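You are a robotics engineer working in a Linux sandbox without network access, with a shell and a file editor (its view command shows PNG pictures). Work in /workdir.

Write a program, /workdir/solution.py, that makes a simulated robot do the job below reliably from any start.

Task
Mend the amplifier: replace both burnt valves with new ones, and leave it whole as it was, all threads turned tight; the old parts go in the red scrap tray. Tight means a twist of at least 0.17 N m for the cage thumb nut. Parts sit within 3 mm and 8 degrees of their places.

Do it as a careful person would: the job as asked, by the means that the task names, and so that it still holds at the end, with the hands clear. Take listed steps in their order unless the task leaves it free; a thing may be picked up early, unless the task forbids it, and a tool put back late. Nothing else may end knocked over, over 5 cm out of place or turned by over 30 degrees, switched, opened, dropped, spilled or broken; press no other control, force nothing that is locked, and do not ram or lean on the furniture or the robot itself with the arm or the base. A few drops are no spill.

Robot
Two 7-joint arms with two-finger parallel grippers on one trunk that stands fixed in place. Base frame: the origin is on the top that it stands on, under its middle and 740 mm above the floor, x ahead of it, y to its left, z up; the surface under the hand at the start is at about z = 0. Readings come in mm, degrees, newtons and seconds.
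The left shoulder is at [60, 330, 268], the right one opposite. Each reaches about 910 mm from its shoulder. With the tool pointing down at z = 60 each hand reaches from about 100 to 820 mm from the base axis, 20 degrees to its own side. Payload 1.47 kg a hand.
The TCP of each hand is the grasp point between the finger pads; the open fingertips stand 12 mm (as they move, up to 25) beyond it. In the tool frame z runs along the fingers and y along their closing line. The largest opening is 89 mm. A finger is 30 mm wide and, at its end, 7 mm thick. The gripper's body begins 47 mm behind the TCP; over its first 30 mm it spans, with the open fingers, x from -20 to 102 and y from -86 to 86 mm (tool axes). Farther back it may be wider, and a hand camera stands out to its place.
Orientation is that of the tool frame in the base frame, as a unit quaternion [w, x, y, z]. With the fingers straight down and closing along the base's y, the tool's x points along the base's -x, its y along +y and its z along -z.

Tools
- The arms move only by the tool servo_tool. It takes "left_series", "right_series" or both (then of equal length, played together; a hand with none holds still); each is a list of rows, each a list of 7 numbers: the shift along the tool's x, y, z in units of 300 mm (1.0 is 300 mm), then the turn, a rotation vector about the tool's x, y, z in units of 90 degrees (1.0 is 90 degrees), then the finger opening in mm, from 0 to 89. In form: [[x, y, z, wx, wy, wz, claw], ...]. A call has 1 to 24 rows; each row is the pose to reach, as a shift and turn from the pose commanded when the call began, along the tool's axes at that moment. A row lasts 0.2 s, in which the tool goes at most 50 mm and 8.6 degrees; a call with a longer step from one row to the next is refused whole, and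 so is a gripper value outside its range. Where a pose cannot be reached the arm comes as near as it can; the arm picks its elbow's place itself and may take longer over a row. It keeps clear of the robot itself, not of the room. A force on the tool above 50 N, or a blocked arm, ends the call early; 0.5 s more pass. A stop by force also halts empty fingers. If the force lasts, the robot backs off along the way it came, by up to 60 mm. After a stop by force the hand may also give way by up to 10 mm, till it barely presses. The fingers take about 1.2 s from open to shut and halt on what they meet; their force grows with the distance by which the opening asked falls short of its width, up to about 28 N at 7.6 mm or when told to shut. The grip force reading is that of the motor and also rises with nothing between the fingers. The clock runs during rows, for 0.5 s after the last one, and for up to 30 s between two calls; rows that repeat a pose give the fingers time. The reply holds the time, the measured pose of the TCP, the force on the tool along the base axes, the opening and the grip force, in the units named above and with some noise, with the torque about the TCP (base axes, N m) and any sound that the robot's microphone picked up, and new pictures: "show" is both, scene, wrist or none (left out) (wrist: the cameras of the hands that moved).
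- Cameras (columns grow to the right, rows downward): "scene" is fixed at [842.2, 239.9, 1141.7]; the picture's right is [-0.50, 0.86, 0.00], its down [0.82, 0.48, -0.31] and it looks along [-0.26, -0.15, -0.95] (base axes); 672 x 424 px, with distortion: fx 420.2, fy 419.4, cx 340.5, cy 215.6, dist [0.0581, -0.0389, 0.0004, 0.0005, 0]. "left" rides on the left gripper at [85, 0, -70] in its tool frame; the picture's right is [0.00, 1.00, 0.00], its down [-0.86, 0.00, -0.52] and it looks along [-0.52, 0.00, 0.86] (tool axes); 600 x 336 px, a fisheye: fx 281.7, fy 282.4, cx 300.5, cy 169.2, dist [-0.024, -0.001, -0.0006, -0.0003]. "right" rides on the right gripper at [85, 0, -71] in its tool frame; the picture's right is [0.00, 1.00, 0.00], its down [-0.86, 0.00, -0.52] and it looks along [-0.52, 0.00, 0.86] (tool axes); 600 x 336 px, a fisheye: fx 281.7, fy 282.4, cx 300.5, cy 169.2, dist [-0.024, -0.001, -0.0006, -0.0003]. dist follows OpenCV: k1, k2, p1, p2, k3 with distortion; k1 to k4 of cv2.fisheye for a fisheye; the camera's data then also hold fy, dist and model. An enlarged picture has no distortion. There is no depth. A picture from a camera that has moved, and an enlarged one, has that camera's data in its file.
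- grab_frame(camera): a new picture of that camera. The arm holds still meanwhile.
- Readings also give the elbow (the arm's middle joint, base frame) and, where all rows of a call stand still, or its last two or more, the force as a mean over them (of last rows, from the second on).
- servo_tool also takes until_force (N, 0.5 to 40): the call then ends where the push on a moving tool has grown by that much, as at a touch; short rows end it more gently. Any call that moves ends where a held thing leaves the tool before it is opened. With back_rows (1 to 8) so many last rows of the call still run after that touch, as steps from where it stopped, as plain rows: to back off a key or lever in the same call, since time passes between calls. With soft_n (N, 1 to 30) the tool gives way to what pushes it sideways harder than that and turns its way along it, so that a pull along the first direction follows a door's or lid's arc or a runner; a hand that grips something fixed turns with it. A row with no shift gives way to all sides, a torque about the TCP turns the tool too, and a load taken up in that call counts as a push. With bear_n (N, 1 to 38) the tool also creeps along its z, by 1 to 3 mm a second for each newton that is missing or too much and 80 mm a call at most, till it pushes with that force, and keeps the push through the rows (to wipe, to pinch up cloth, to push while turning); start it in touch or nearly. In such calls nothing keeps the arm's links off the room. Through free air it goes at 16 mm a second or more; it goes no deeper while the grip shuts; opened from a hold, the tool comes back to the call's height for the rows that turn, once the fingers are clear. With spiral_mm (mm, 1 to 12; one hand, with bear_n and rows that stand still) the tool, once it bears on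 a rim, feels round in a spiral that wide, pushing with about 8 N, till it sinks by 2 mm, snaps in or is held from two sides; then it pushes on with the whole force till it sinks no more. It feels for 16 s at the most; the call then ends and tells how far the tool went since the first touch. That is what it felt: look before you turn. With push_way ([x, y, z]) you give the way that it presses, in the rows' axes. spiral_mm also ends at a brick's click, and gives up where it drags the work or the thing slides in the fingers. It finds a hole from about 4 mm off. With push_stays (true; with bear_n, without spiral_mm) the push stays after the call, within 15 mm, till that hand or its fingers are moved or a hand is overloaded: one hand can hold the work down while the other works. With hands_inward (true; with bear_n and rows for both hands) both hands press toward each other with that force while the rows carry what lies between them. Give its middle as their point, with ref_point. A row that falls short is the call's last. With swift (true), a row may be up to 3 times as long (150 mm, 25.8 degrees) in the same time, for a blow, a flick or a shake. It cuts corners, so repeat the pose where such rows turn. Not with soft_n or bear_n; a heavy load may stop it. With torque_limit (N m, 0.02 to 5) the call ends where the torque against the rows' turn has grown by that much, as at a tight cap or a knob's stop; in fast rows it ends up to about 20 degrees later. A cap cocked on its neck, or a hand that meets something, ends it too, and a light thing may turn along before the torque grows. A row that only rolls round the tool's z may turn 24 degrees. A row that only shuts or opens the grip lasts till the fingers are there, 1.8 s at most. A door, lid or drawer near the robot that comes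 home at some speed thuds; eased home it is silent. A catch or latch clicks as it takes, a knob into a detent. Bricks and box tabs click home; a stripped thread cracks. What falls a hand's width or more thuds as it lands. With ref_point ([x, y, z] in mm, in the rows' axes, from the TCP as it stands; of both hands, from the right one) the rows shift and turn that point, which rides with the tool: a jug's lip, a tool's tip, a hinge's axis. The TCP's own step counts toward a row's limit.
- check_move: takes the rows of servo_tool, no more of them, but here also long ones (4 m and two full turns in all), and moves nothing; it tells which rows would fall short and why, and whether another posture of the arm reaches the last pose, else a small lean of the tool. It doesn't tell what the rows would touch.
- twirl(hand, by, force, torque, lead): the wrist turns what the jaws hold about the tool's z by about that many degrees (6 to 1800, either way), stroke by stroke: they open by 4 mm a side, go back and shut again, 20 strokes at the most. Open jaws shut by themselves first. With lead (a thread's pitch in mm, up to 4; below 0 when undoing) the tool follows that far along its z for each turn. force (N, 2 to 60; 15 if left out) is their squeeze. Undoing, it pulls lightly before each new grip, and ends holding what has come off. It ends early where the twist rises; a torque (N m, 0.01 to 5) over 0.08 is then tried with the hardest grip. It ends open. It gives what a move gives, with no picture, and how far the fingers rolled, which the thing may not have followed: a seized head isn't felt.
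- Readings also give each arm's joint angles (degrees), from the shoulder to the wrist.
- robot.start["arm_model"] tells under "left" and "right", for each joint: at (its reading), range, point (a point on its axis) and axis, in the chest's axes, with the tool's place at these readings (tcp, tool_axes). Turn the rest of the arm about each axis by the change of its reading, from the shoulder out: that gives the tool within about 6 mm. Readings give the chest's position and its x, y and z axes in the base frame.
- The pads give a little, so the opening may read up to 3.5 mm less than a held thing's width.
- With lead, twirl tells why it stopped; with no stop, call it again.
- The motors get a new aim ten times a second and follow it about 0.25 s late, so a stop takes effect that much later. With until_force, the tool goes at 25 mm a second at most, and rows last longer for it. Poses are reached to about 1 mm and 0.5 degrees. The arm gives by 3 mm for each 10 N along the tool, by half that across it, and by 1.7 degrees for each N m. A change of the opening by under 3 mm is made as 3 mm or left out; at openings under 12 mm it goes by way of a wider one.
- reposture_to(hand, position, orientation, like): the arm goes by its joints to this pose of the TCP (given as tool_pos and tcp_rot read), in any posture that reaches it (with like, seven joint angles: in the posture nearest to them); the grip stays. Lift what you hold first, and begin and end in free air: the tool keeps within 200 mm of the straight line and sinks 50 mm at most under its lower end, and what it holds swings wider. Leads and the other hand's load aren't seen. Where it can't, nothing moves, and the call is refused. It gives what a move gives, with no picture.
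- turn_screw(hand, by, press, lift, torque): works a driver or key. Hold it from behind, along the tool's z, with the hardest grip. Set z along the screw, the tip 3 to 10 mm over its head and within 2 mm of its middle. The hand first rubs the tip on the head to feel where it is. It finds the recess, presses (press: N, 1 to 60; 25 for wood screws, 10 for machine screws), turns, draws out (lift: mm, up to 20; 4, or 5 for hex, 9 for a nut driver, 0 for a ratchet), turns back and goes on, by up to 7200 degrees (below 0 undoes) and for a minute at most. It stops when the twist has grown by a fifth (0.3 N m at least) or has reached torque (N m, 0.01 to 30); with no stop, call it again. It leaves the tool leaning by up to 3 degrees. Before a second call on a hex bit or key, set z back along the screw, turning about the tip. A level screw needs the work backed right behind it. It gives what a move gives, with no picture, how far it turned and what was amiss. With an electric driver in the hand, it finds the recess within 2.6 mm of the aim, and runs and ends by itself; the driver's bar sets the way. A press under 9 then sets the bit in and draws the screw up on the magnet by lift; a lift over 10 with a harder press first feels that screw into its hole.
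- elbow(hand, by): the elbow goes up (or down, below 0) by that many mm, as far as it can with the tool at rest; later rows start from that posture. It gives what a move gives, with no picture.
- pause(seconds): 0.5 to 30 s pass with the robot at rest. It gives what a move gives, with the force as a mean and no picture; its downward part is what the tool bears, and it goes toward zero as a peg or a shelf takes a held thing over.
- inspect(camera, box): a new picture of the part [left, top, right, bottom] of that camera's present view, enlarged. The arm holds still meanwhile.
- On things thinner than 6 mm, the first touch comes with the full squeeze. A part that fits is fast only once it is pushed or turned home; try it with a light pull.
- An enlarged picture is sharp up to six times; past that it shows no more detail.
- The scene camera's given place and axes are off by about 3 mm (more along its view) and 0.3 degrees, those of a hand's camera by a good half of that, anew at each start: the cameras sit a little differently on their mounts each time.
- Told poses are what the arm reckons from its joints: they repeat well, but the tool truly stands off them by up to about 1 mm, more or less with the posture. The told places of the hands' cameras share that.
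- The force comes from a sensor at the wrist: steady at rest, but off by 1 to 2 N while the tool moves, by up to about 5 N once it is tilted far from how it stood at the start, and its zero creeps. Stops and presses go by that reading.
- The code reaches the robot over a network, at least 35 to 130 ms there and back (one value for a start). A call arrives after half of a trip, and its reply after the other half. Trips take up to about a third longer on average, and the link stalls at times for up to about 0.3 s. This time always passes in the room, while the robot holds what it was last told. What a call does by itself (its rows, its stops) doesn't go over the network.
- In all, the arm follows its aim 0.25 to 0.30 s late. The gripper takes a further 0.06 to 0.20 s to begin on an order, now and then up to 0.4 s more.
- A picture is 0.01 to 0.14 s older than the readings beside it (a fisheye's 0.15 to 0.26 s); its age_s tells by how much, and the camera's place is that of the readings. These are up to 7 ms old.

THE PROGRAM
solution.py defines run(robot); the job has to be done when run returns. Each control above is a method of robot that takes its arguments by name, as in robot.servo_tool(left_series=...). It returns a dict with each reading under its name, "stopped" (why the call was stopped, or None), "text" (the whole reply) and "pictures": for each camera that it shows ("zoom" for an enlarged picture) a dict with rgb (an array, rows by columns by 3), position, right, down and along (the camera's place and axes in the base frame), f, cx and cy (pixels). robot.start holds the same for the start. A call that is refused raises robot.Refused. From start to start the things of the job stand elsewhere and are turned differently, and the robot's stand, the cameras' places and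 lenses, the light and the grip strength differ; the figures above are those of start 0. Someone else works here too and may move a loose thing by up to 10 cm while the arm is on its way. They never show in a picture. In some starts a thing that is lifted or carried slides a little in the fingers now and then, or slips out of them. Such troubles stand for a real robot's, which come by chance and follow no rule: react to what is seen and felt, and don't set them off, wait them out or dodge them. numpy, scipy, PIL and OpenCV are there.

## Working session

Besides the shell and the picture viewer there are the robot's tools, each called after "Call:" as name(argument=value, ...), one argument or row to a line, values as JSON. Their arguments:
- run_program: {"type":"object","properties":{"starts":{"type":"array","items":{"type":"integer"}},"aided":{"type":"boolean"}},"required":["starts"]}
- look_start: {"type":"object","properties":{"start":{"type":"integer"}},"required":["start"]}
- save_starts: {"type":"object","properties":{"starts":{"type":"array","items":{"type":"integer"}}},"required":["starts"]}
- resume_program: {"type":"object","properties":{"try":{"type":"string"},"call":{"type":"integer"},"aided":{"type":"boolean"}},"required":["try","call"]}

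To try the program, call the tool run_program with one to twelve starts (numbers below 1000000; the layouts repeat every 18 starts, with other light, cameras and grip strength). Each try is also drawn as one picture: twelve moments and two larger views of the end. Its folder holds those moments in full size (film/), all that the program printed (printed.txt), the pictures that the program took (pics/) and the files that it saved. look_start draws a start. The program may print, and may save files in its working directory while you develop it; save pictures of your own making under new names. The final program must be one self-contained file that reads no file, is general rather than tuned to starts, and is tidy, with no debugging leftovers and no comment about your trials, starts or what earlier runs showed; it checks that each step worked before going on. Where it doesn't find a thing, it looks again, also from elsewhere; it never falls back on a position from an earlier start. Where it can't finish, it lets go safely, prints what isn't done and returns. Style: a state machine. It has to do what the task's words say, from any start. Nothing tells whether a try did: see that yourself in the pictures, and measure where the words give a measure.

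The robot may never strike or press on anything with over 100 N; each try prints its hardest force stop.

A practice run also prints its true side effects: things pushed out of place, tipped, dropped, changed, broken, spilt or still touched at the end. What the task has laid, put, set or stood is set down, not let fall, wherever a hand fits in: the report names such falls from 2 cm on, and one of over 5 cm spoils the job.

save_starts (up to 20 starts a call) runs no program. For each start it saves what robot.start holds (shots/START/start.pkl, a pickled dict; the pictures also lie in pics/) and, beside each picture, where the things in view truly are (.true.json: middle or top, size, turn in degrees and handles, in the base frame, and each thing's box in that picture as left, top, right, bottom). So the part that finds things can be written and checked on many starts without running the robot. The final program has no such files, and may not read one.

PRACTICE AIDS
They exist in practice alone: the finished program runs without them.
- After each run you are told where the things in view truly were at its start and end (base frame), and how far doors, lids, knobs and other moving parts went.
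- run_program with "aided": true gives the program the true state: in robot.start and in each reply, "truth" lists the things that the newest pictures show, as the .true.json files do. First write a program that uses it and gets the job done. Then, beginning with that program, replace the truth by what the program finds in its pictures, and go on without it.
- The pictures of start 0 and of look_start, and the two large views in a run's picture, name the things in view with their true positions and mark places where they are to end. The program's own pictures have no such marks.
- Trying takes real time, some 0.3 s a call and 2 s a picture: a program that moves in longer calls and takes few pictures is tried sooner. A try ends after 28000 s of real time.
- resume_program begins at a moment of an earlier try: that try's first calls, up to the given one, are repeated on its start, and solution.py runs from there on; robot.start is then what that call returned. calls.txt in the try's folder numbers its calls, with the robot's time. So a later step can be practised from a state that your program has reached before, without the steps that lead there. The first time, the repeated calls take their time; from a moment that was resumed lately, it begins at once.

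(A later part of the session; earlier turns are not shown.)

```bash
cd /workdir; cat src/i_job.py
```

```text
# ---------------------------------------------------------------- the job

PITCH, SNUG = 1.0, 0.13
SHUT, NUT_SHUT, NUT_GAPE = 2.0, NUT_WIDTH - 14, NUT_WIDTH + 8
PASSING, FIRM = ("passing",), ("passing", "firm")
HANDOVERS = {giver: Pose((500, -130 * way, 270), axes_from(level(80 * way) + 0.84 * EZ, EZ) @ turn(EZ, 15 * way))
             for giver, way in (("right", 1), ("left", -1))}
TURNOVER, FINGER_GAP = Pose((500, -60, 280), axes_from(EY + EZ, EZ) @ turn(EX, -35)), 2.5
LAST_RESORTS = {"give_up": "lower_loads", "lower_loads": "finish", "finish": "report"}


class Job:
    """The state machine: each state does one step, checks it and names the next state.

    A state that fails raises a Setback, which leads through recover and survey back to choose."""

    def __init__(self, robot):
        self.link, self.room = Link(robot), Room()
        hands = {side: Hand(self.link, side, self.room) for side in HANDS}
        self.left, self.right = self.hands = tuple(hands.values())
        self.left.other, self.right.other = self.right, self.left
        for side, hand in hands.items():
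            hand.camera = Camera(self.link, side, hands)
        self.scene = Camera(self.link, "scene", hands)
        self.first_views = [self.scene.lens, self.left.camera.lens, self.right.camera.lens]
        self.hand = self.part = self.socket = self.purpose = self.grip = self.stroke = None
        self.measured = False
        self.visits, self.setbacks = collections.Counter(), collections.Counter()

    def step(self, state):
        self.visits[state] += 1
        try:
            return getattr(self, state)()
        except (Setback, self.link.robot.Refused, np.linalg.LinAlgError) as setback:
            print(f"{state}: {setback}")
            self.setbacks[state] += 1
            hopeless = self.setbacks[state] >= 6 or sum(self.setbacks.values()) >= 20
            return LAST_RESORTS.get(state, "give_up" if hopeless else "recover")

    def nearest(self, point):
        return sorted(self.hands, key=lambda hand: hand.span(point))

    # ---- deciding

    def choose(self):
        room, cage = self.room, [self.room.cage]
        if self.visits["choose"] > 150:
            return "give_up"
        for self.hand in self.hands:
            if self.hand.load:
                self.part = self.hand.load
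                return "use_load"
        steps = [(room.nuts + cage + room.burnt, "missing", "search_seats"),
                 (room.nuts, "stray", "fetch_part"), (room.nuts, "fitted", "undo_nut"), (cage, "fitted", "lift_cage"),
                 (room.burnt, "loose", "fetch_lying"), (room.burnt, "fitted", "pull_valve"),
                 (room.new, "started", "press_valve"), (room.new, "missing", "search_seats"),
                 (room.new, "standing", "fetch_standing"), (room.new, "loose", "fetch_lying"),
                 (cage, "loose", "fetch_part"), (room.nuts, "started", "tighten_nut"),
                 (room.nuts, "loose", "fetch_part")]
        for parts, state, step in steps:
            for self.part in parts:
                if self.part.state == state:
                    return step if self.measured or state == "missing" else "measure"
        return "finish"

    def use_load(self):
        room, part = self.room, self.part
        if part in room.burnt:
            return "scrap" if self.hand is self.left else "set_aside"
        if part in room.new:
            return "measure" if self.purpose == "plug" and not self.measured else self.purpose
        if self.hand is self.right:
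            return "take_nut_back" if self.purpose == "turn_over" else "park"
        if on_edge(part.hold) or any(other.state != "mended" for other in room.new + [room.cage] if other is not part):
            return "park"
        if part is room.cage:
            return "fit_cage" if self.measured else "park"
        return "fit_nut" if self.measured else "measure"

    # ---- looking over the table

    def survey(self):
        room, known = self.room, self.room.amplifier
        views, self.first_views = self.first_views, []
        for side in (90, 0, -90):
            self.left.go_home()
            self.right.go_home()
            views.append(self.right.look(vec(580, -240, 0), 900, 480, -side))
            self.right.go_home()
            views += [self.left.look(point, 900, 480, side) for point in (vec(560, 100, 0), vec(600, 420, 0))]
            views.append(self.scene.whole())
            if room.furnish(views):
                break
        else:
            raise Setback("the amplifier, the tray and the valve block are not all in sight")
        if known and np.all(np.less(known.gap(room.amplifier), (9, 3))):
            room.amplifier = known
        room.map_floor(views)
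        return "choose"

    def measure(self):
        """Fixes the amplifier's pose by its two posts."""
        hand, room, places = self.left, self.room, []
        self.right.go_home()
        for seat in room.posts:
            nut = next((nut for nut in room.nuts if nut.seat is seat and nut.state in ON_SEAT), None)
            outline = nut_outline if nut else stud_outline if room.cage.state in ON_SEAT else post_outline
            pose, height = (room.where(nut), NUT_HEIGHT) if nut else (room.amplifier * seat, STUD_TOP - CAGE_TOP)
            if hand.camera.error.any():
                swings = ((45, -45), (100, 10), (-10, -100))[self.setbacks["measure"] % 3]
                views = [hand.look(pose(EZ * height), 32, 170, hand.outward(pose.p) + swing, 16) for swing in swings]
            else:
                views = hand.calibrate(outline, pose, height, 32, 155)
            fit = fit_outline(views, outline, seek_outline(views, outline, pose, 16, 0, 0.8), [2, 2, 0, 0, 0, 0])
            if fit.support < 0.45:
                raise Setback("a post of the amplifier is not where it was")
            places.append(fit.pose.p)
        if abs(norm((places[0] - places[1])[:2]) - 2 * POST_X) > 1.5:
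            raise Setback("the amplifier's posts do not match")
        room.amplifier = flat_pose(*np.mean(places, 0)[:2], heading(places[0] - places[1]))
        self.measured = True
        return "choose"

    def check_seat(self):
        """Looks whether the part that was just fitted sits right down."""
        hand, part = self.hand, self.part
        seat = self.room.where(part)
        pose = hand.sight(part, seat, [0.7, 0.7, 5, 0, 0, 0])
        if pose is None or abs(pose.p[2] - seat.p[2]) > 3:
            pose = hand.see_seated(part, seat)
        if pose is None:
            part.state, part.pose = "missing", seat
        elif pose.p[2] - seat.p[2] > 3 or leans(pose):
            self.reopen(part.seat, pose)
        else:
            return "choose"
        raise Setback(f"the {part.name} does not sit in its place")

    def reopen(self, seat, pose):
        """Notes that the part is on that seat with that pose, and has to come off it."""
        part = self.part
        part.state = "standing" if part in self.room.new else "fitted"
        part.seat, part.pose, part.rise = seat, pose, max(0.0, pose.p[2] - seat.p[2])

    # ---- searching for a missing part

    def pick_out(self, parts, places):
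        """Looks closely at the likely places in turn, for parts of one sort. Tells whether all were found."""
        room, parts, looks = self.room, list(parts), 0
        swings = ((70, -70), (110, -20), (20, -110))[self.part.misses % 3]
        for near in places:
            if not parts or looks >= 6:
                break
            if distance_to(room.part_boxes(), near(EZ * 10)[None])[0] < 8:
                continue
            part, looks = parts[0], looks + 1
            hand = self.left if part.kind != "valve" and self.left.span(near.p) < 700 else self.nearest(near.p)[0]
            if hand is self.right and not hand.camera.error.any():
                self.see_block()
            hand.other.go_home()
            pose = hand.see_loose(part, near, swings)
            if pose:
                scrapped, stray = part in room.burnt and room.in_tray(pose.p), part.kind == "nut" and near.p[2] > 0
                part.state, part.pose = "scrapped" if scrapped else "stray" if stray else "loose", pose
                parts.pop(0)
        return not parts

    def search_seats(self):
        """Looks whether the part has fallen onto a seat."""
        room, part = self.room, self.part
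        for seat in room.free_seats(part) if part.pose else ():
            place = room.amplifier * seat
            if norm((place.p - part.pose.p)[:2]) < 150 or part.misses > 1:
                self.right.go_home()
                pose = self.left.see_seated(part, place)
                if pose:
                    self.reopen(seat, pose)
                    return "choose"
        by_block = part in room.new and (part.pose is None or norm(part.pose.p - room.block.p) < 170)
        return "search_block" if by_block else "search_near"

    def search_near(self):
        part = self.part
        centre = part.pose.p * (1, 1, 0)
        hand = self.nearest(centre)[0]
        hand.other.go_home()
        views = hand.look_round(centre, 260, 400, (80, -80))
        if views and self.pick_out([part], self.room.likely_places(part.kind, views, centre, 220)):
            return "choose"
        return "search_block" if part in self.room.new else "search_table"

    def see_block(self):
        """Looks at the valve block anew, and returns a wide view of it and some close ones."""
        hand, room = self.right, self.room
        self.left.go_home()
        wide = hand.look(room.block.p, 300, 400, 100)
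        fit = fit_outline([wide], block_outline, room.block, [8, 8, 0, 0, 0, 5], fine=1.0)
        if fit.support < 0.4:
            raise Setback("the valve block is not where it was")
        if hand.camera.error.any():
            side = hand.outward(fit.pose.p)
            views = [hand.look(fit.pose(EZ * 30), 130, 240, side + swing, 22) for swing in (90, -90)]
        else:
            views = hand.calibrate(block_outline, fit.pose, BLOCK_HEIGHT, 130, 240)
        room.block = fit_outline(views, block_outline, fit.pose, [4, 4, 0, 0, 0, 2]).pose
        return wide, views

    def search_block(self):
        """Looks for the new valves in the block's holes, then round about it."""
        room, (wide, views) = self.room, self.see_block()
        for valve in room.new:
            if valve.state == "standing" and valve.pose.p[2] < SEATED_HEIGHT - 10:
                valve.state = "missing"
        wanted = [valve for valve in room.new if valve.state == "missing"]
        for x in both(HOLE_X):
            hole = room.block * flat_pose(x, 0, 0, STANDING_HEIGHT)
            fit = fit_outline(views, valve_outline, hole, [2, 2, 0, 3, 3, 0], block_boxes(room.block))
            if wanted and fit.support > 0.45:
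                valve = wanted.pop(0)
                valve.state, valve.pose = "standing", fit.pose
        if not wanted or self.pick_out(wanted, room.likely_places("valve", [wide] + views, room.block.p, 260)):
            return "choose"
        self.part = next(valve for valve in wanted if valve.state == "missing")
        return "search_table"

    def search_table(self):
        room, part = self.room, self.part
        centres = [vec(x, y, 0) for x in (340, 620) for y in (-380, -120, 140, 400)]
        for centre in sorted(centres, key=lambda centre: norm(centre - (part.pose or room.block).p)):
            hand = self.nearest(centre)[0]
            hand.other.go_home()
            views = hand.look_round(centre, 260, 400, (80, -80))
            if views and self.pick_out([part], room.likely_places(part.kind, views, centre, 180)[:3]):
                return "choose"
        if part in room.burnt and part.misses:
            part.state = "lost"
        raise Setback(f"the {part.name} is not found")

    def find_again(self):
        """Looks where a valve that was just moved has come to rest."""
        valve = self.part
        valve.state, base = "missing", valve.pose(EZ * VALVE_BASE)
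        self.pick_out([valve], [flat_pose(base[0], base[1], 0, self.room.floor_under(base))])
        return "choose"

    # ---- nuts and cage

    def grasp_nut(self, direction):
        """Shuts on a nut that is on its post, with the wrist ready for a stroke that way."""
        hand, nut = self.left, self.part
        pose = self.room.where(nut)
        self.right.go_home()
        hand.fly(from_above(pose, NUT_GRIP + 45, hand.outward(pose.p) - pose.yaw), 36)
        pose = hand.sight(nut, pose, [4, 4, 0, 0, 0, 0])
        if pose is None:
            raise Setback("the thumb nut is not where it was")
        self.hand, self.stroke = hand, hand.wind_up(direction)
        hand.close_on(nut, from_above(pose, NUT_GRIP, hand.aim.yaw - pose.yaw), NUT_WIDTH)

    def undo_nut(self):
        """Turns the nut stroke by stroke, until a light pull lifts it."""
        hand, nut = self.left, self.part
        self.grasp_nut(-1)
        lead = PITCH * self.stroke / 360
        for _ in range(12):
            rows = [(hand.aim, NUT_SHUT)] + hand.rolls(hand.aim, self.stroke, NUT_SHUT, lead)
            end, pull = rows[-1][0], bool(nut.rise > 4.2)
            nut.rise -= lead
            stopped = hand.play(rows + [(end.advanced(-3), NUT_SHUT)] * 3 * pull, swift=True)
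            if stopped or abs(hand.opening - NUT_WIDTH) > 3:
                nut.state, nut.pose = "missing", self.room.where(nut)
                raise Setback("the fingers have lost the thumb nut")
            if pull and hand.force[2] > -2.5:
                hand.carry(nut, hand.pose * from_above(flat_pose(0, 0, 0), NUT_GRIP, 0).inverse())
                hand.draw_out(20, 5)
                return "choose"
            hand.play([(end, NUT_SHUT)] * pull + [(end, NUT_GAPE)] + hand.rolls(end, -self.stroke, NUT_GAPE))
        nut.state, nut.pose = "missing", self.room.amplifier * nut.seat
        raise Setback("the thumb nut does not come off")

    def lift_cage(self):
        hand, cage = self.left, self.part
        pose = self.room.where(cage)
        side = hand.easiest(pose.p, (pose.yaw, pose.yaw + 180))[0] - pose.yaw
        self.right.go_home()
        hand.fly(from_above(pose, CAGE_GRIP + 60, side), 75)
        pose = hand.sight(cage, pose, [4, 4, 0, 0, 0, 3])
        if pose is None:
            raise Setback("the cage is not where it was")
        hand.take(cage, pose, from_above(pose, CAGE_GRIP, side), CAGE_WIDTH)
        hand.draw_out(18, 5)
        hand.move(hand.aim.advanced(-100), step=20)
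        return "choose"

    def park(self):
        """Sets a nut or the cage on bare table. A nut leaves the cage its place, and is laid flat if it is on edge."""
        hand, room, part, reserved = self.hand, self.room, self.part, []
        topples = on_edge(part.hold)
        if not topples:
            hand.see_load()
        if part is not room.cage and room.cage.state == "fitted":
            hold = from_above(flat_pose(0, 0, 0), CAGE_GRIP, 0).inverse()
< truncated lines 303-417 >
...old.p[2] - fingertip(NUT_HEIGHT) - FINGER_GAP
        taker.fly(by_the_edge(pose, reach).advanced(-45), NUT_WIDTH + 14)
        seen = taker.sight(nut, pose, [3, 4, 0, 0, 0, 0])
        giver.check_load()
        if seen is None:
            raise Setback("the thumb nut is not seen in the right hand")
        aside = (seen.p - pose.p) @ pose.R[:, 1] * pose.R[:, 1]
        taker.take_over(nut, seen, by_the_edge(pose.moved(aside), reach), NUT_WIDTH)
        giver.go_home()
        return "choose"

    def tighten_nut(self):
        self.grasp_nut(1)
        return "screw_down"

    def screw_down(self):
        """Runs the nut down in quick strokes until it is snug, then tightens it slowly."""
        hand, nut = self.left, self.part
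        for _ in range(12):
            idle_twist = hand.torque[2]
            if abs(hand.grip(NUT_SHUT) - NUT_WIDTH) > 3:
                nut.state, nut.pose = "missing", self.room.where(nut)
                raise Setback("the fingers have lost the thumb nut")
            start, to_go = hand.aim, hand.pose.p[2] - (CAGE_TOP + NUT_GRIP + 0.5)
            lead = float(np.clip(to_go, 0, PITCH * self.stroke / 360))
            snug = hand.play(hand.rolls(start, self.stroke, NUT_SHUT, lead), swift=True, torque_limit=SNUG)
            twist = snug and hand.wrench(idle_twist)
            if twist:
                nut.state, nut.rise = "mended", 0.0
                print(f"A thumb nut is turned tight with {twist:.2f} N m.")
                hand.grip(NUT_GAPE)
                hand.move(hand.aim.advanced(-45))
                return "check_seat"
            turned = (start.yaw - hand.aim.yaw + 5) % 360 - 5
            nut.rise = max(0.0, nut.rise - PITCH * turned / 360)
            end = start * Pose(EZ * lead * turned / self.stroke, turn(EZ, turned))
            hand.play([(hand.aim, NUT_GAPE), (end, NUT_GAPE)] + hand.rolls(end, -turned, NUT_GAPE))
        nut.state = "fitted"
        raise Setback("the thumb nut does not get tight")

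    # ---- burnt valves

    def pull_valve(self):
        hand, room, valve = self.left, self.room, self.part
        pose = room.where(valve)
        side = hand.easiest(pose.p, (pose.yaw + 90, pose.yaw - 90))[0] - pose.yaw
        self.right.go_home()
        hand.fly(from_above(pose, VALVE_GRIP + 75, side), 44)
        fit = fit_outline([hand.camera.close_up(room.amplifier(EZ * DECK), 130)], amplifier_outline(False),
                          room.amplifier, [2, 2, 0, 0, 0, 1], room.boxes_above(TRANSFORMER_TOP + 5), fine=0.8)
        if fit.support < 0.35 or norm(fit.pose.p - room.amplifier.p) > 2.5 + valve.misses:
            self.measured = False
            raise Setback("the amplifier is not where it was")
        hand.take(valve, pose, from_above(pose, VALVE_GRIP, side), GLASS_WIDTH)
        hand.draw_out(27, 3)
        hand.move(hand.aim.advanced(-105), step=30)
        return "choose"

    def see_tray(self):
        """Looks at the tray anew, and returns that view."""
        room = self.room
        view = self.left.look(room.tray(EZ * 15), 150, 300, None, 12)
        near = seek_outline([view], tray_outline, room.tray, 24, 4, 2.0)
        fit = fit_outline([view], tray_outline, near, [4, 4, 0, 0, 0, 2], fine=1.0)
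        if fit.support * fit.seen < 0.4:
            raise Setback("the tray is not where it was")
        room.tray = fit.pose
        return view

    def scrap(self):
        hand, room = self.left, self.room
        hand.see_load()
        self.see_tray()
        options, others = [], [other.box(other.pose) for other in room.burnt if other.state == "scrapped"]
        for x, y, yaw in itertools.product(range(-50, 51, 10), range(-70, 71, 10), range(0, 360, 15)):
            spine = flat_pose(x, y, yaw)(np.outer((-14, 0, 25, 50), EX))
            to_walls = np.min((71, 96) - np.abs(spine[:, :2]))
            spare = min(to_walls, distance_to(others, room.tray(spine) + EZ * 18).min()) - 16
            if spare > 6:
                place = room.tray * flat_pose(x, y, yaw)
                inward = wrap(place.yaw + 180 - hand.outward(place.p))
                options.append((max(inward / 40, -inward / 12) - min(spare, 24) / 5, *place.p[:2], place.yaw))
        hand.lay_down(options, TRAY_FLOOR, "scrapped")
        return "check_tray"

    def check_tray(self):
        """Counts the valves in the tray and notes how they lie."""
        room, view, poses = self.room, self.see_tray(), []
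        for merit, near in Plan([view], room.tray.p, 120, 3.0).locate(base_pattern(TRAY_FLOOR), [0], 5, 28):
            if merit > 0.1 and room.in_tray(near.p) and len(poses) < len(room.burnt):
                pose = fit_loose_valve([view], near.p + EZ * TRAY_FLOOR, [])
                if pose and all(norm(pose.p - other.p) > 22 for other in poses):
                    poses.append(pose)
        for valve in room.burnt:
            if valve.state == "scrapped":
                valve.state, valve.pose = ("scrapped", poses.pop()) if poses else ("missing", valve.pose)
        return "choose"

    # ---- new valves, and valves that lie

    def fetch_standing(self):
        room, valve = self.room, self.part
        hand = self.nearest(valve.pose.p)[0]
        hand.other.go_home()
        hand.fly(from_above(valve.pose, VALVE_GRIP + 55, hand.outward(valve.pose.p) - valve.pose.yaw), 60)
        pose = hand.circle(valve.pose, room.boxes(valve), [3, 3, 0, 3, 3, 0])
        if pose is None:
            valve.state = "missing"
            return "choose"
        tool, self.socket = hand.top_grip(valve, pose)
        self.purpose = "plug" if self.socket else "set_aside"
        hand.fly(tool.advanced(-55), GLASS_WIDTH + 14)
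        hand.take(valve, pose, tool, GLASS_WIDTH)
        hand.draw_out(24, 5)
        hand.move(hand.aim.moved(EZ * 60), step=30)
        return "choose"

    def fetch_lying(self):
        """Decides how to get at a valve: take it as it is wanted, roll it clear first, or move it to open table."""
        valve, hands = self.part, self.nearest(self.part.pose.p)
        ways = [(self.left, FIRM, "scrap") if valve in self.room.burnt else (hands[0], PASSING, "hand_over")]
        ways += [(hand, uses, "set_aside") for uses in (FIRM, ("pinch",)) for hand in hands]
        for self.hand, uses, self.purpose in ways:
            self.grip = self.hand.lying_grip(valve, valve.pose, uses, WIDE_GAPE)
            self.stroke = not self.grip and valve.rolls < 4 and self.hand.rolling_stroke(valve, uses)
            if self.stroke:
                return "roll_away"
            self.grip = self.grip or self.hand.lying_grip(valve, valve.pose, uses, NARROW_GAPE)
            if self.grip:
                return "pick_up"
        raise Setback(f"the {valve.name} lies where no hand can take it")

    def hover(self, tool, claw):
        """Goes to that pose by a lying valve and returns how the valve has shifted, or None if it is gone."""
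        hand, valve = self.hand, self.part
        hand.other.go_home()
        hand.fly(tool, 55)
        pose = hand.sight(valve, valve.pose, [0, 3, 3, 4, 0, 0])
        if pose is None:
            valve.state = "missing"
            return None
        hand.grip(claw)
        shift, valve.pose = pose * valve.pose.inverse(), pose
        return shift

    def pick_up(self):
        hand, valve, (tool, width, gape) = self.hand, self.part, self.grip
        shift = self.hover(tool.advanced(-60), gape)
        if shift:
            hand.take(valve, valve.pose, shift * tool, width - 0.4)
            hand.move(hand.aim.advanced(-40), step=10)
        return "choose"

    def roll_away(self):
        """Rolls a valve off what it lies against, under the fingertips."""
        hand, valve, (tool, way) = self.hand, self.part, self.stroke
        valve.rolls += 1
        shift = self.hover(tool.moved(EZ * 50), 12)
        if shift is None:
            return "choose"
        tool = shift * tool
        hand.line_up(tool.moved(EZ * 8))
        if not hand.feel(tool.moved(-EZ * 4), 2):
            raise Setback(f"the fingertips do not meet the {valve.name}")
        hand.go(hand.aim.moved(way * 2 * ROLL), step=4, rest=2, bear_n=3)
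        hand.move(hand.aim.moved(EZ * 8), step=2)
        hand.move(hand.aim.moved(EZ * 40))
        valve.pose = valve.pose.moved(way * ROLL)
        return "find_again"

    def set_aside(self):
        """Lays a valve on open table, where the hand that is to have it can take it well."""
        hand, room, valve = self.hand, self.room, self.part
        taker, uses = (self.left, FIRM) if valve in room.burnt else (hand, PASSING)

        @functools.cache
        def suits(x, y, yaw):
            poses = [flat_pose(x, y, yaw) * resting_valve(-2, 0).moved(EY * roll) for roll in (-12, 12)]
            return all(taker.lying_grip(valve, pose, uses, WIDE_GAPE) for pose in poses)

        here, cells, options = hand.pose * valve.hold, room.floor_cells[::3, ::3].reshape(-1, 3), []
        floor_room = room.floor_room()
        cells = np.array([cell for cell in cells[floor_room(cells) > 30]
                          if taker.span(cell) < min(660, taker.other.span(cell) - 30) and hand.span(cell) < 680])
        for yaw in range(0, 360, 20) if len(cells) else ():
            spares = floor_room(cells[:, None] + np.outer((-14, 20, 54), level(yaw))).min(1)
            options += [(norm(cell - here.p) / 100 - min(spare, 75) / 10 + max(0, 380 - hand.span(cell)) / 40
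                         + abs(wrap(yaw + 180 - taker.outward(cell))) / 90, *cell[:2], yaw)
                        for cell, spare in zip(cells, spares) if spare > 34]
        hand.other.go_home()
        hand.go_home()
        hand.lay_down(options, 0, "loose", suits)
        return "find_again"

    def hand_over(self):
        """One hand holds the valve up by its base; the other finds its stripe and takes it by the top."""
        giver, taker, valve = self.hand, self.hand.other, self.part
        rolled = rolled_for(valve.hold)
        giver.fly(HANDOVERS[giver.side] * rolled * valve.hold.inverse())
        giver.see_load()
        pose = giver.pose * valve.hold
        taker.fly(from_above(pose * rolled.inverse(), VALVE_GRIP + 55, 0), 60)
        pose = taker.circle(pose, [], [3, 3, 3, 3, 3, 0])
        giver.check_load()
        if pose is None:
            raise Setback("the valve's stripe is not seen")
        tool, self.socket = taker.top_grip(valve, pose)
        taker.fly(tool.advanced(-55), GLASS_WIDTH + 14)
        taker.take_over(valve, pose, tool, GLASS_WIDTH)
        self.purpose = "plug" if self.socket else "set_aside"
        giver.go_home()
        return "choose"

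    def plug(self):
        hand, room, valve = self.hand, self.room, self.part
        seat = room.amplifier * self.socket
        hand.other.go_home()
        hand.fly((seat * valve.hold.inverse()).moved(EZ * 125))
        hand.see_load()
        tool = seat * valve.hold.inverse()
        hand.move(tool.moved(EZ * 125))
        hand.move(tool.moved(EZ * 70), step=20, rest=2)
        rim = seat.moved(EZ * (SOCKET_TOP - SEATED_HEIGHT))
        fit = fit_outline([hand.camera.close_up(rim.p, 28)], socket_outline, rim, [5, 5, 0, 0, 0, 2], fine=0.3)
        if fit.support < 0.5:
            hand.move(tool.moved(EZ * 125))
            raise Setback("the socket is not where it was")
        seat = seat.moved(fit.pose.p - rim.p)
        self.measured &= norm(fit.pose.p - rim.p) < 2
        snaps, idle_twist = self.link.snaps, hand.torque[2]
        if hand.lower_onto(seat) and self.link.snaps == snaps:
            hand.push_down(27, tool.p[2] - 1, idle_twist)
        home = self.link.snaps > snaps
        if not home and hand.height_over(seat) > 5.5:
            hand.draw_out(20, 4)
            hand.move(tool.moved(EZ * 125), step=20)
            self.purpose = "set_aside"
            raise Setback("the new valve does not go into its socket")
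        valve.seat = self.socket
        hand.let_go("mended" if home else "started", 75, 12)
        return "check_seat" if home else "choose"

    def press_valve(self):
        """Presses a valve that has not snapped in on its top, with shut fingertips, and feels how high it ends."""
        hand, valve, snaps = self.left, self.part, self.link.snaps
        self.hand = hand
        seat = self.room.amplifier * valve.seat
        side = hand.easiest(seat.p, (seat.yaw, seat.yaw + 180))[0] - seat.yaw
        tool = from_above(seat, VALVE_TOP + fingertip(SHUT), side)
        self.right.go_home()
        pose = hand.see_seated(valve, seat)
        if pose is None:
            valve.state, valve.pose = "missing", seat
            return "choose"
        if leans(pose):
            self.reopen(valve.seat, pose)
            return "choose"
        hand.fly(tool.moved(EZ * 45), 44)
        hand.grip(SHUT)
        hand.line_up(tool.moved(EZ * 18))
        hand.feel(tool.moved(-EZ * 4), 3, 2.5)
        hand.push_down(40, tool.p[2] - 3)
        rise = hand.pose.p[2] - tool.p[2]
        hand.go(tool.moved(EZ * 15), step=5)
        hand.grip(44)
        hand.move(tool.moved(EZ * 45))
        if self.link.snaps == snaps and abs(rise) > 2:
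            valve.state, valve.pose = "missing", seat
            raise Setback("the new valve does not go home")
        valve.state = "mended"
        return "check_seat"

    # ---- setbacks, and the end

    def recover(self):
        """Draws back, and doubts more with each setback on the same part."""
        part, self.measured = self.part, False
        if part:
            part.misses += 1
            if part.state in ("loose", "stray", "standing"):
                part.state = "missing"
            elif part.state == "held" and part.misses % 3 == 0:
                self.purpose = "set_aside"
        for hand in self.hands:
            hand.withdraw()
        return "choose" if self.left.load is self.room.cage and part.misses % 2 else "survey"

    def give_up(self):
        for self.hand in self.hands:
            self.hand.withdraw()
            self.part = self.hand.load
            if self.part and self.part.kind == "valve":
                self.set_aside()
            elif self.part:
                self.park()
        return "finish"

    def lower_loads(self):
        """Lets a load that finds no place straight down onto whatever is beneath it."""
        for hand in self.hands:
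            if hand.load and hand.feel(hand.aim.moved(-EZ * hand.aim.p[2]), 3):
                hand.let_go("loose", 60)
        return "finish"

    def finish(self):
        for hand in self.hands:
            hand.try_flight(hand.home, 89)
        return "report"

    def report(self):
        undone = [f"{part.name} ({part.state})" for part in self.room.parts if part.state not in ("mended", "scrapped")]
        print("Not done: " + ", ".join(undone) if undone else "The amplifier is mended.")
        return None


def run(robot):
    job, state = Job(robot), "survey"
    while state:
        state = job.step(state)
```

```bash
cd /workdir; sed -n 295,420p src/i_job.py
```

```text
    def park(self):
        """Sets a nut or the cage on bare table. A nut leaves the cage its place, and is laid flat if it is on edge."""
        hand, room, part, reserved = self.hand, self.room, self.part, []
        topples = on_edge(part.hold)
        if not topples:
            hand.see_load()
        if part is not room.cage and room.cage.state == "fitted":
            hold = from_above(flat_pose(0, 0, 0), CAGE_GRIP, 0).inverse()
            reserved = [cage_box(place) for place in itertools.islice(self.left.parkings(room.cage, hold), 1)]
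        hold = hand.toppling_hold() if topples else part.hold
        for place in itertools.islice(hand.parkings(part, hold, reserved), 80):
            tool = place * hold.inverse()
            if hand.try_flight(tool.moved(EZ * 30)):
                break
        else:
            hand.go_home()
            raise Setback(f"there is no room on the table for the {part.name}")
        if topples:
            hand.move(tool, step=6)
            hand.let_go("missing", 45)
        else:
            hand.set_down(tool, "loose")
            part.pose = flat_pose(*part.pose.p[:2], part.pose.yaw)
        return "choose"

    def fetch_part(self):
        """Decides how to take a loose nut or the cage; the right hand helps with a nut that the left cannot get at."""
        part, self.purpose = self.part, None
        for self.hand in self.hands if part.kind == "nut" else [self.left]:
            self.grip = self.hand.upright_grip(part)
            if self.grip:
                return "lift_part"
        if part.state != "stray":
            raise Setback(f"the {part.name} lies where no hand can take it")
        part.state = "loose"
        return "choose"

    def lift_part(self):
        hand, part, (tool, gape) = self.hand, self.part, self.grip
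        if part is self.room.cage:
            slack, width, leeway = [4, 4, 0, 0, 0, 3], CAGE_WIDTH, 3.5
        elif on_edge(part.pose):
            slack, width, leeway = [0, 3, 3, 5, 0, 0], (NUT_WIDTH + NUT_HEIGHT) / 2, 10
        else:
            slack, width, leeway = [4, 4, 0, 0, 0, 0], NUT_WIDTH, 3.5
        hand.other.go_home()
        hand.fly(tool.advanced(-50), gape)
        pose = hand.sight(part, part.pose, slack) if hand.has_in_view(part) else part.pose
        if pose is None:
            part.state = "missing"
            return "choose"
        hand.take(part, pose, pose * part.pose.inverse() * tool, width, leeway)
        hand.move(hand.aim.advanced(-40), step=15)
        return "choose"

    def fit_cage(self):
        hand, room, cage = self.left, self.room, self.part
        seat = room.amplifier * cage.seat
        self.right.go_home()
        hand.fly((seat * cage.hold.inverse()).moved(EZ * 122))
        hand.see_load()
        tool = seat * cage.hold.inverse()
        hand.move(tool.moved(EZ * 122))
        if hand.feel(tool.moved(EZ * 22), 5) or not hand.lower_onto(seat):
            hand.move(tool.moved(EZ * 122), step=15)
            raise Setback("the cage does not go onto its posts")
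        hand.let_go("mended", 60, 20)
        return "check_seat"

    def fit_nut(self):
        hand, room, nut = self.left, self.room, self.part
        nut.seat = room.free_seats(nut)[0]
        seat = room.amplifier * nut.seat
        hand.fly(from_above(seat, NUT_GRIP + 48, hand.outward(seat.p) - seat.yaw))
        self.stroke = hand.wind_up(1)
        hand.grip(hand.claw, rest=1)
        hand.see_load()
        fit = fit_outline([hand.camera.close_up(seat(EZ * 6), 14)], stud_outline, seat, [2.5, 2.5, 0, 0, 0, 0])
        if fit.support < 0.4:
            raise Setback("the post is not where it was")
        went_in = hand.lower_onto(Pose(fit.pose.p, turn(EZ, (hand.aim * nut.hold).yaw)))
        rise, held = hand.height_over(seat), nut.hold.inverse()
        if not went_in or rise <= 2 and self.visits["take_nut_edge"] >= 6:
            hand.move(hand.aim.advanced(-30))
            raise Setback("the thumb nut does not find its thread")
        if rise <= 2:
            return "take_nut_edge"
        nut.rise = rise
        if norm(held.p - EZ * NUT_GRIP) > 2.5 or angle_between(held.R[:, 2], -EZ) > 3.5:
            hand.let_go("started", 45, 8)
            return "choose"
        nut.state, hand.load = "started", None
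        return "screw_down"

    def take_nut_edge(self):
        """A nut that slides over its thread is upside down. Takes it anew so that a part of it stands out sideways."""
        hand, nut = self.left, self.part
        pose = flat_pose(*(hand.pose * nut.hold).p[:2], hand.aim.yaw + 180, CAGE_TOP)
        hand.let_go("fitted", 15, 10)
        hand.take(nut, pose, by_the_edge(pose, 4), NUT_WIDTH)
        hand.draw_out(20, 5)
        return "turn_nut_over"

    def turn_nut_over(self):
        """The right hand takes the nut by its faces and rolls half a turn."""
        giver, taker, nut = self.left, self.right, self.part
        giver.fly(TURNOVER * nut.hold.inverse())
        giver.see_load()
        pose, tips = giver.pose * nut.hold, PAD_HALF + nut.hold(EZ * NUT_HEIGHT / 2)[0] + FINGER_GAP
        if tips > 9.5:
            raise Setback("too little of the thumb nut stands out")
        tool = pose * Pose((tips + fingertip(NUT_HEIGHT), 0, NUT_HEIGHT / 2), axes_from(-EX, EY))
        taker.fly(tool.advanced(-45), NUT_HEIGHT + 14)
        taker.take_over(nut, pose, tool, NUT_HEIGHT)
        taker.play(taker.rolls(taker.aim, math.copysign(180, sum(taker.roll_room())), taker.claw))
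        nut.hold *= Pose(EZ * NUT_HEIGHT, turn(EX, 180))
        self.purpose = "turn_over"
        return "take_nut_back"

    def take_nut_back(self):
        giver, taker, nut = self.right, self.left, self.part
        giver.fly(TURNOVER * nut.hold.inverse())
        pose, reach = giver.pose * nut.hold, nut.hold.p[2] - fingertip(NUT_HEIGHT) - FINGER_GAP
        taker.fly(by_the_edge(pose, reach).advanced(-45), NUT_WIDTH + 14)
        seen = taker.sight(nut, pose, [3, 4, 0, 0, 0, 0])
        giver.check_load()
```

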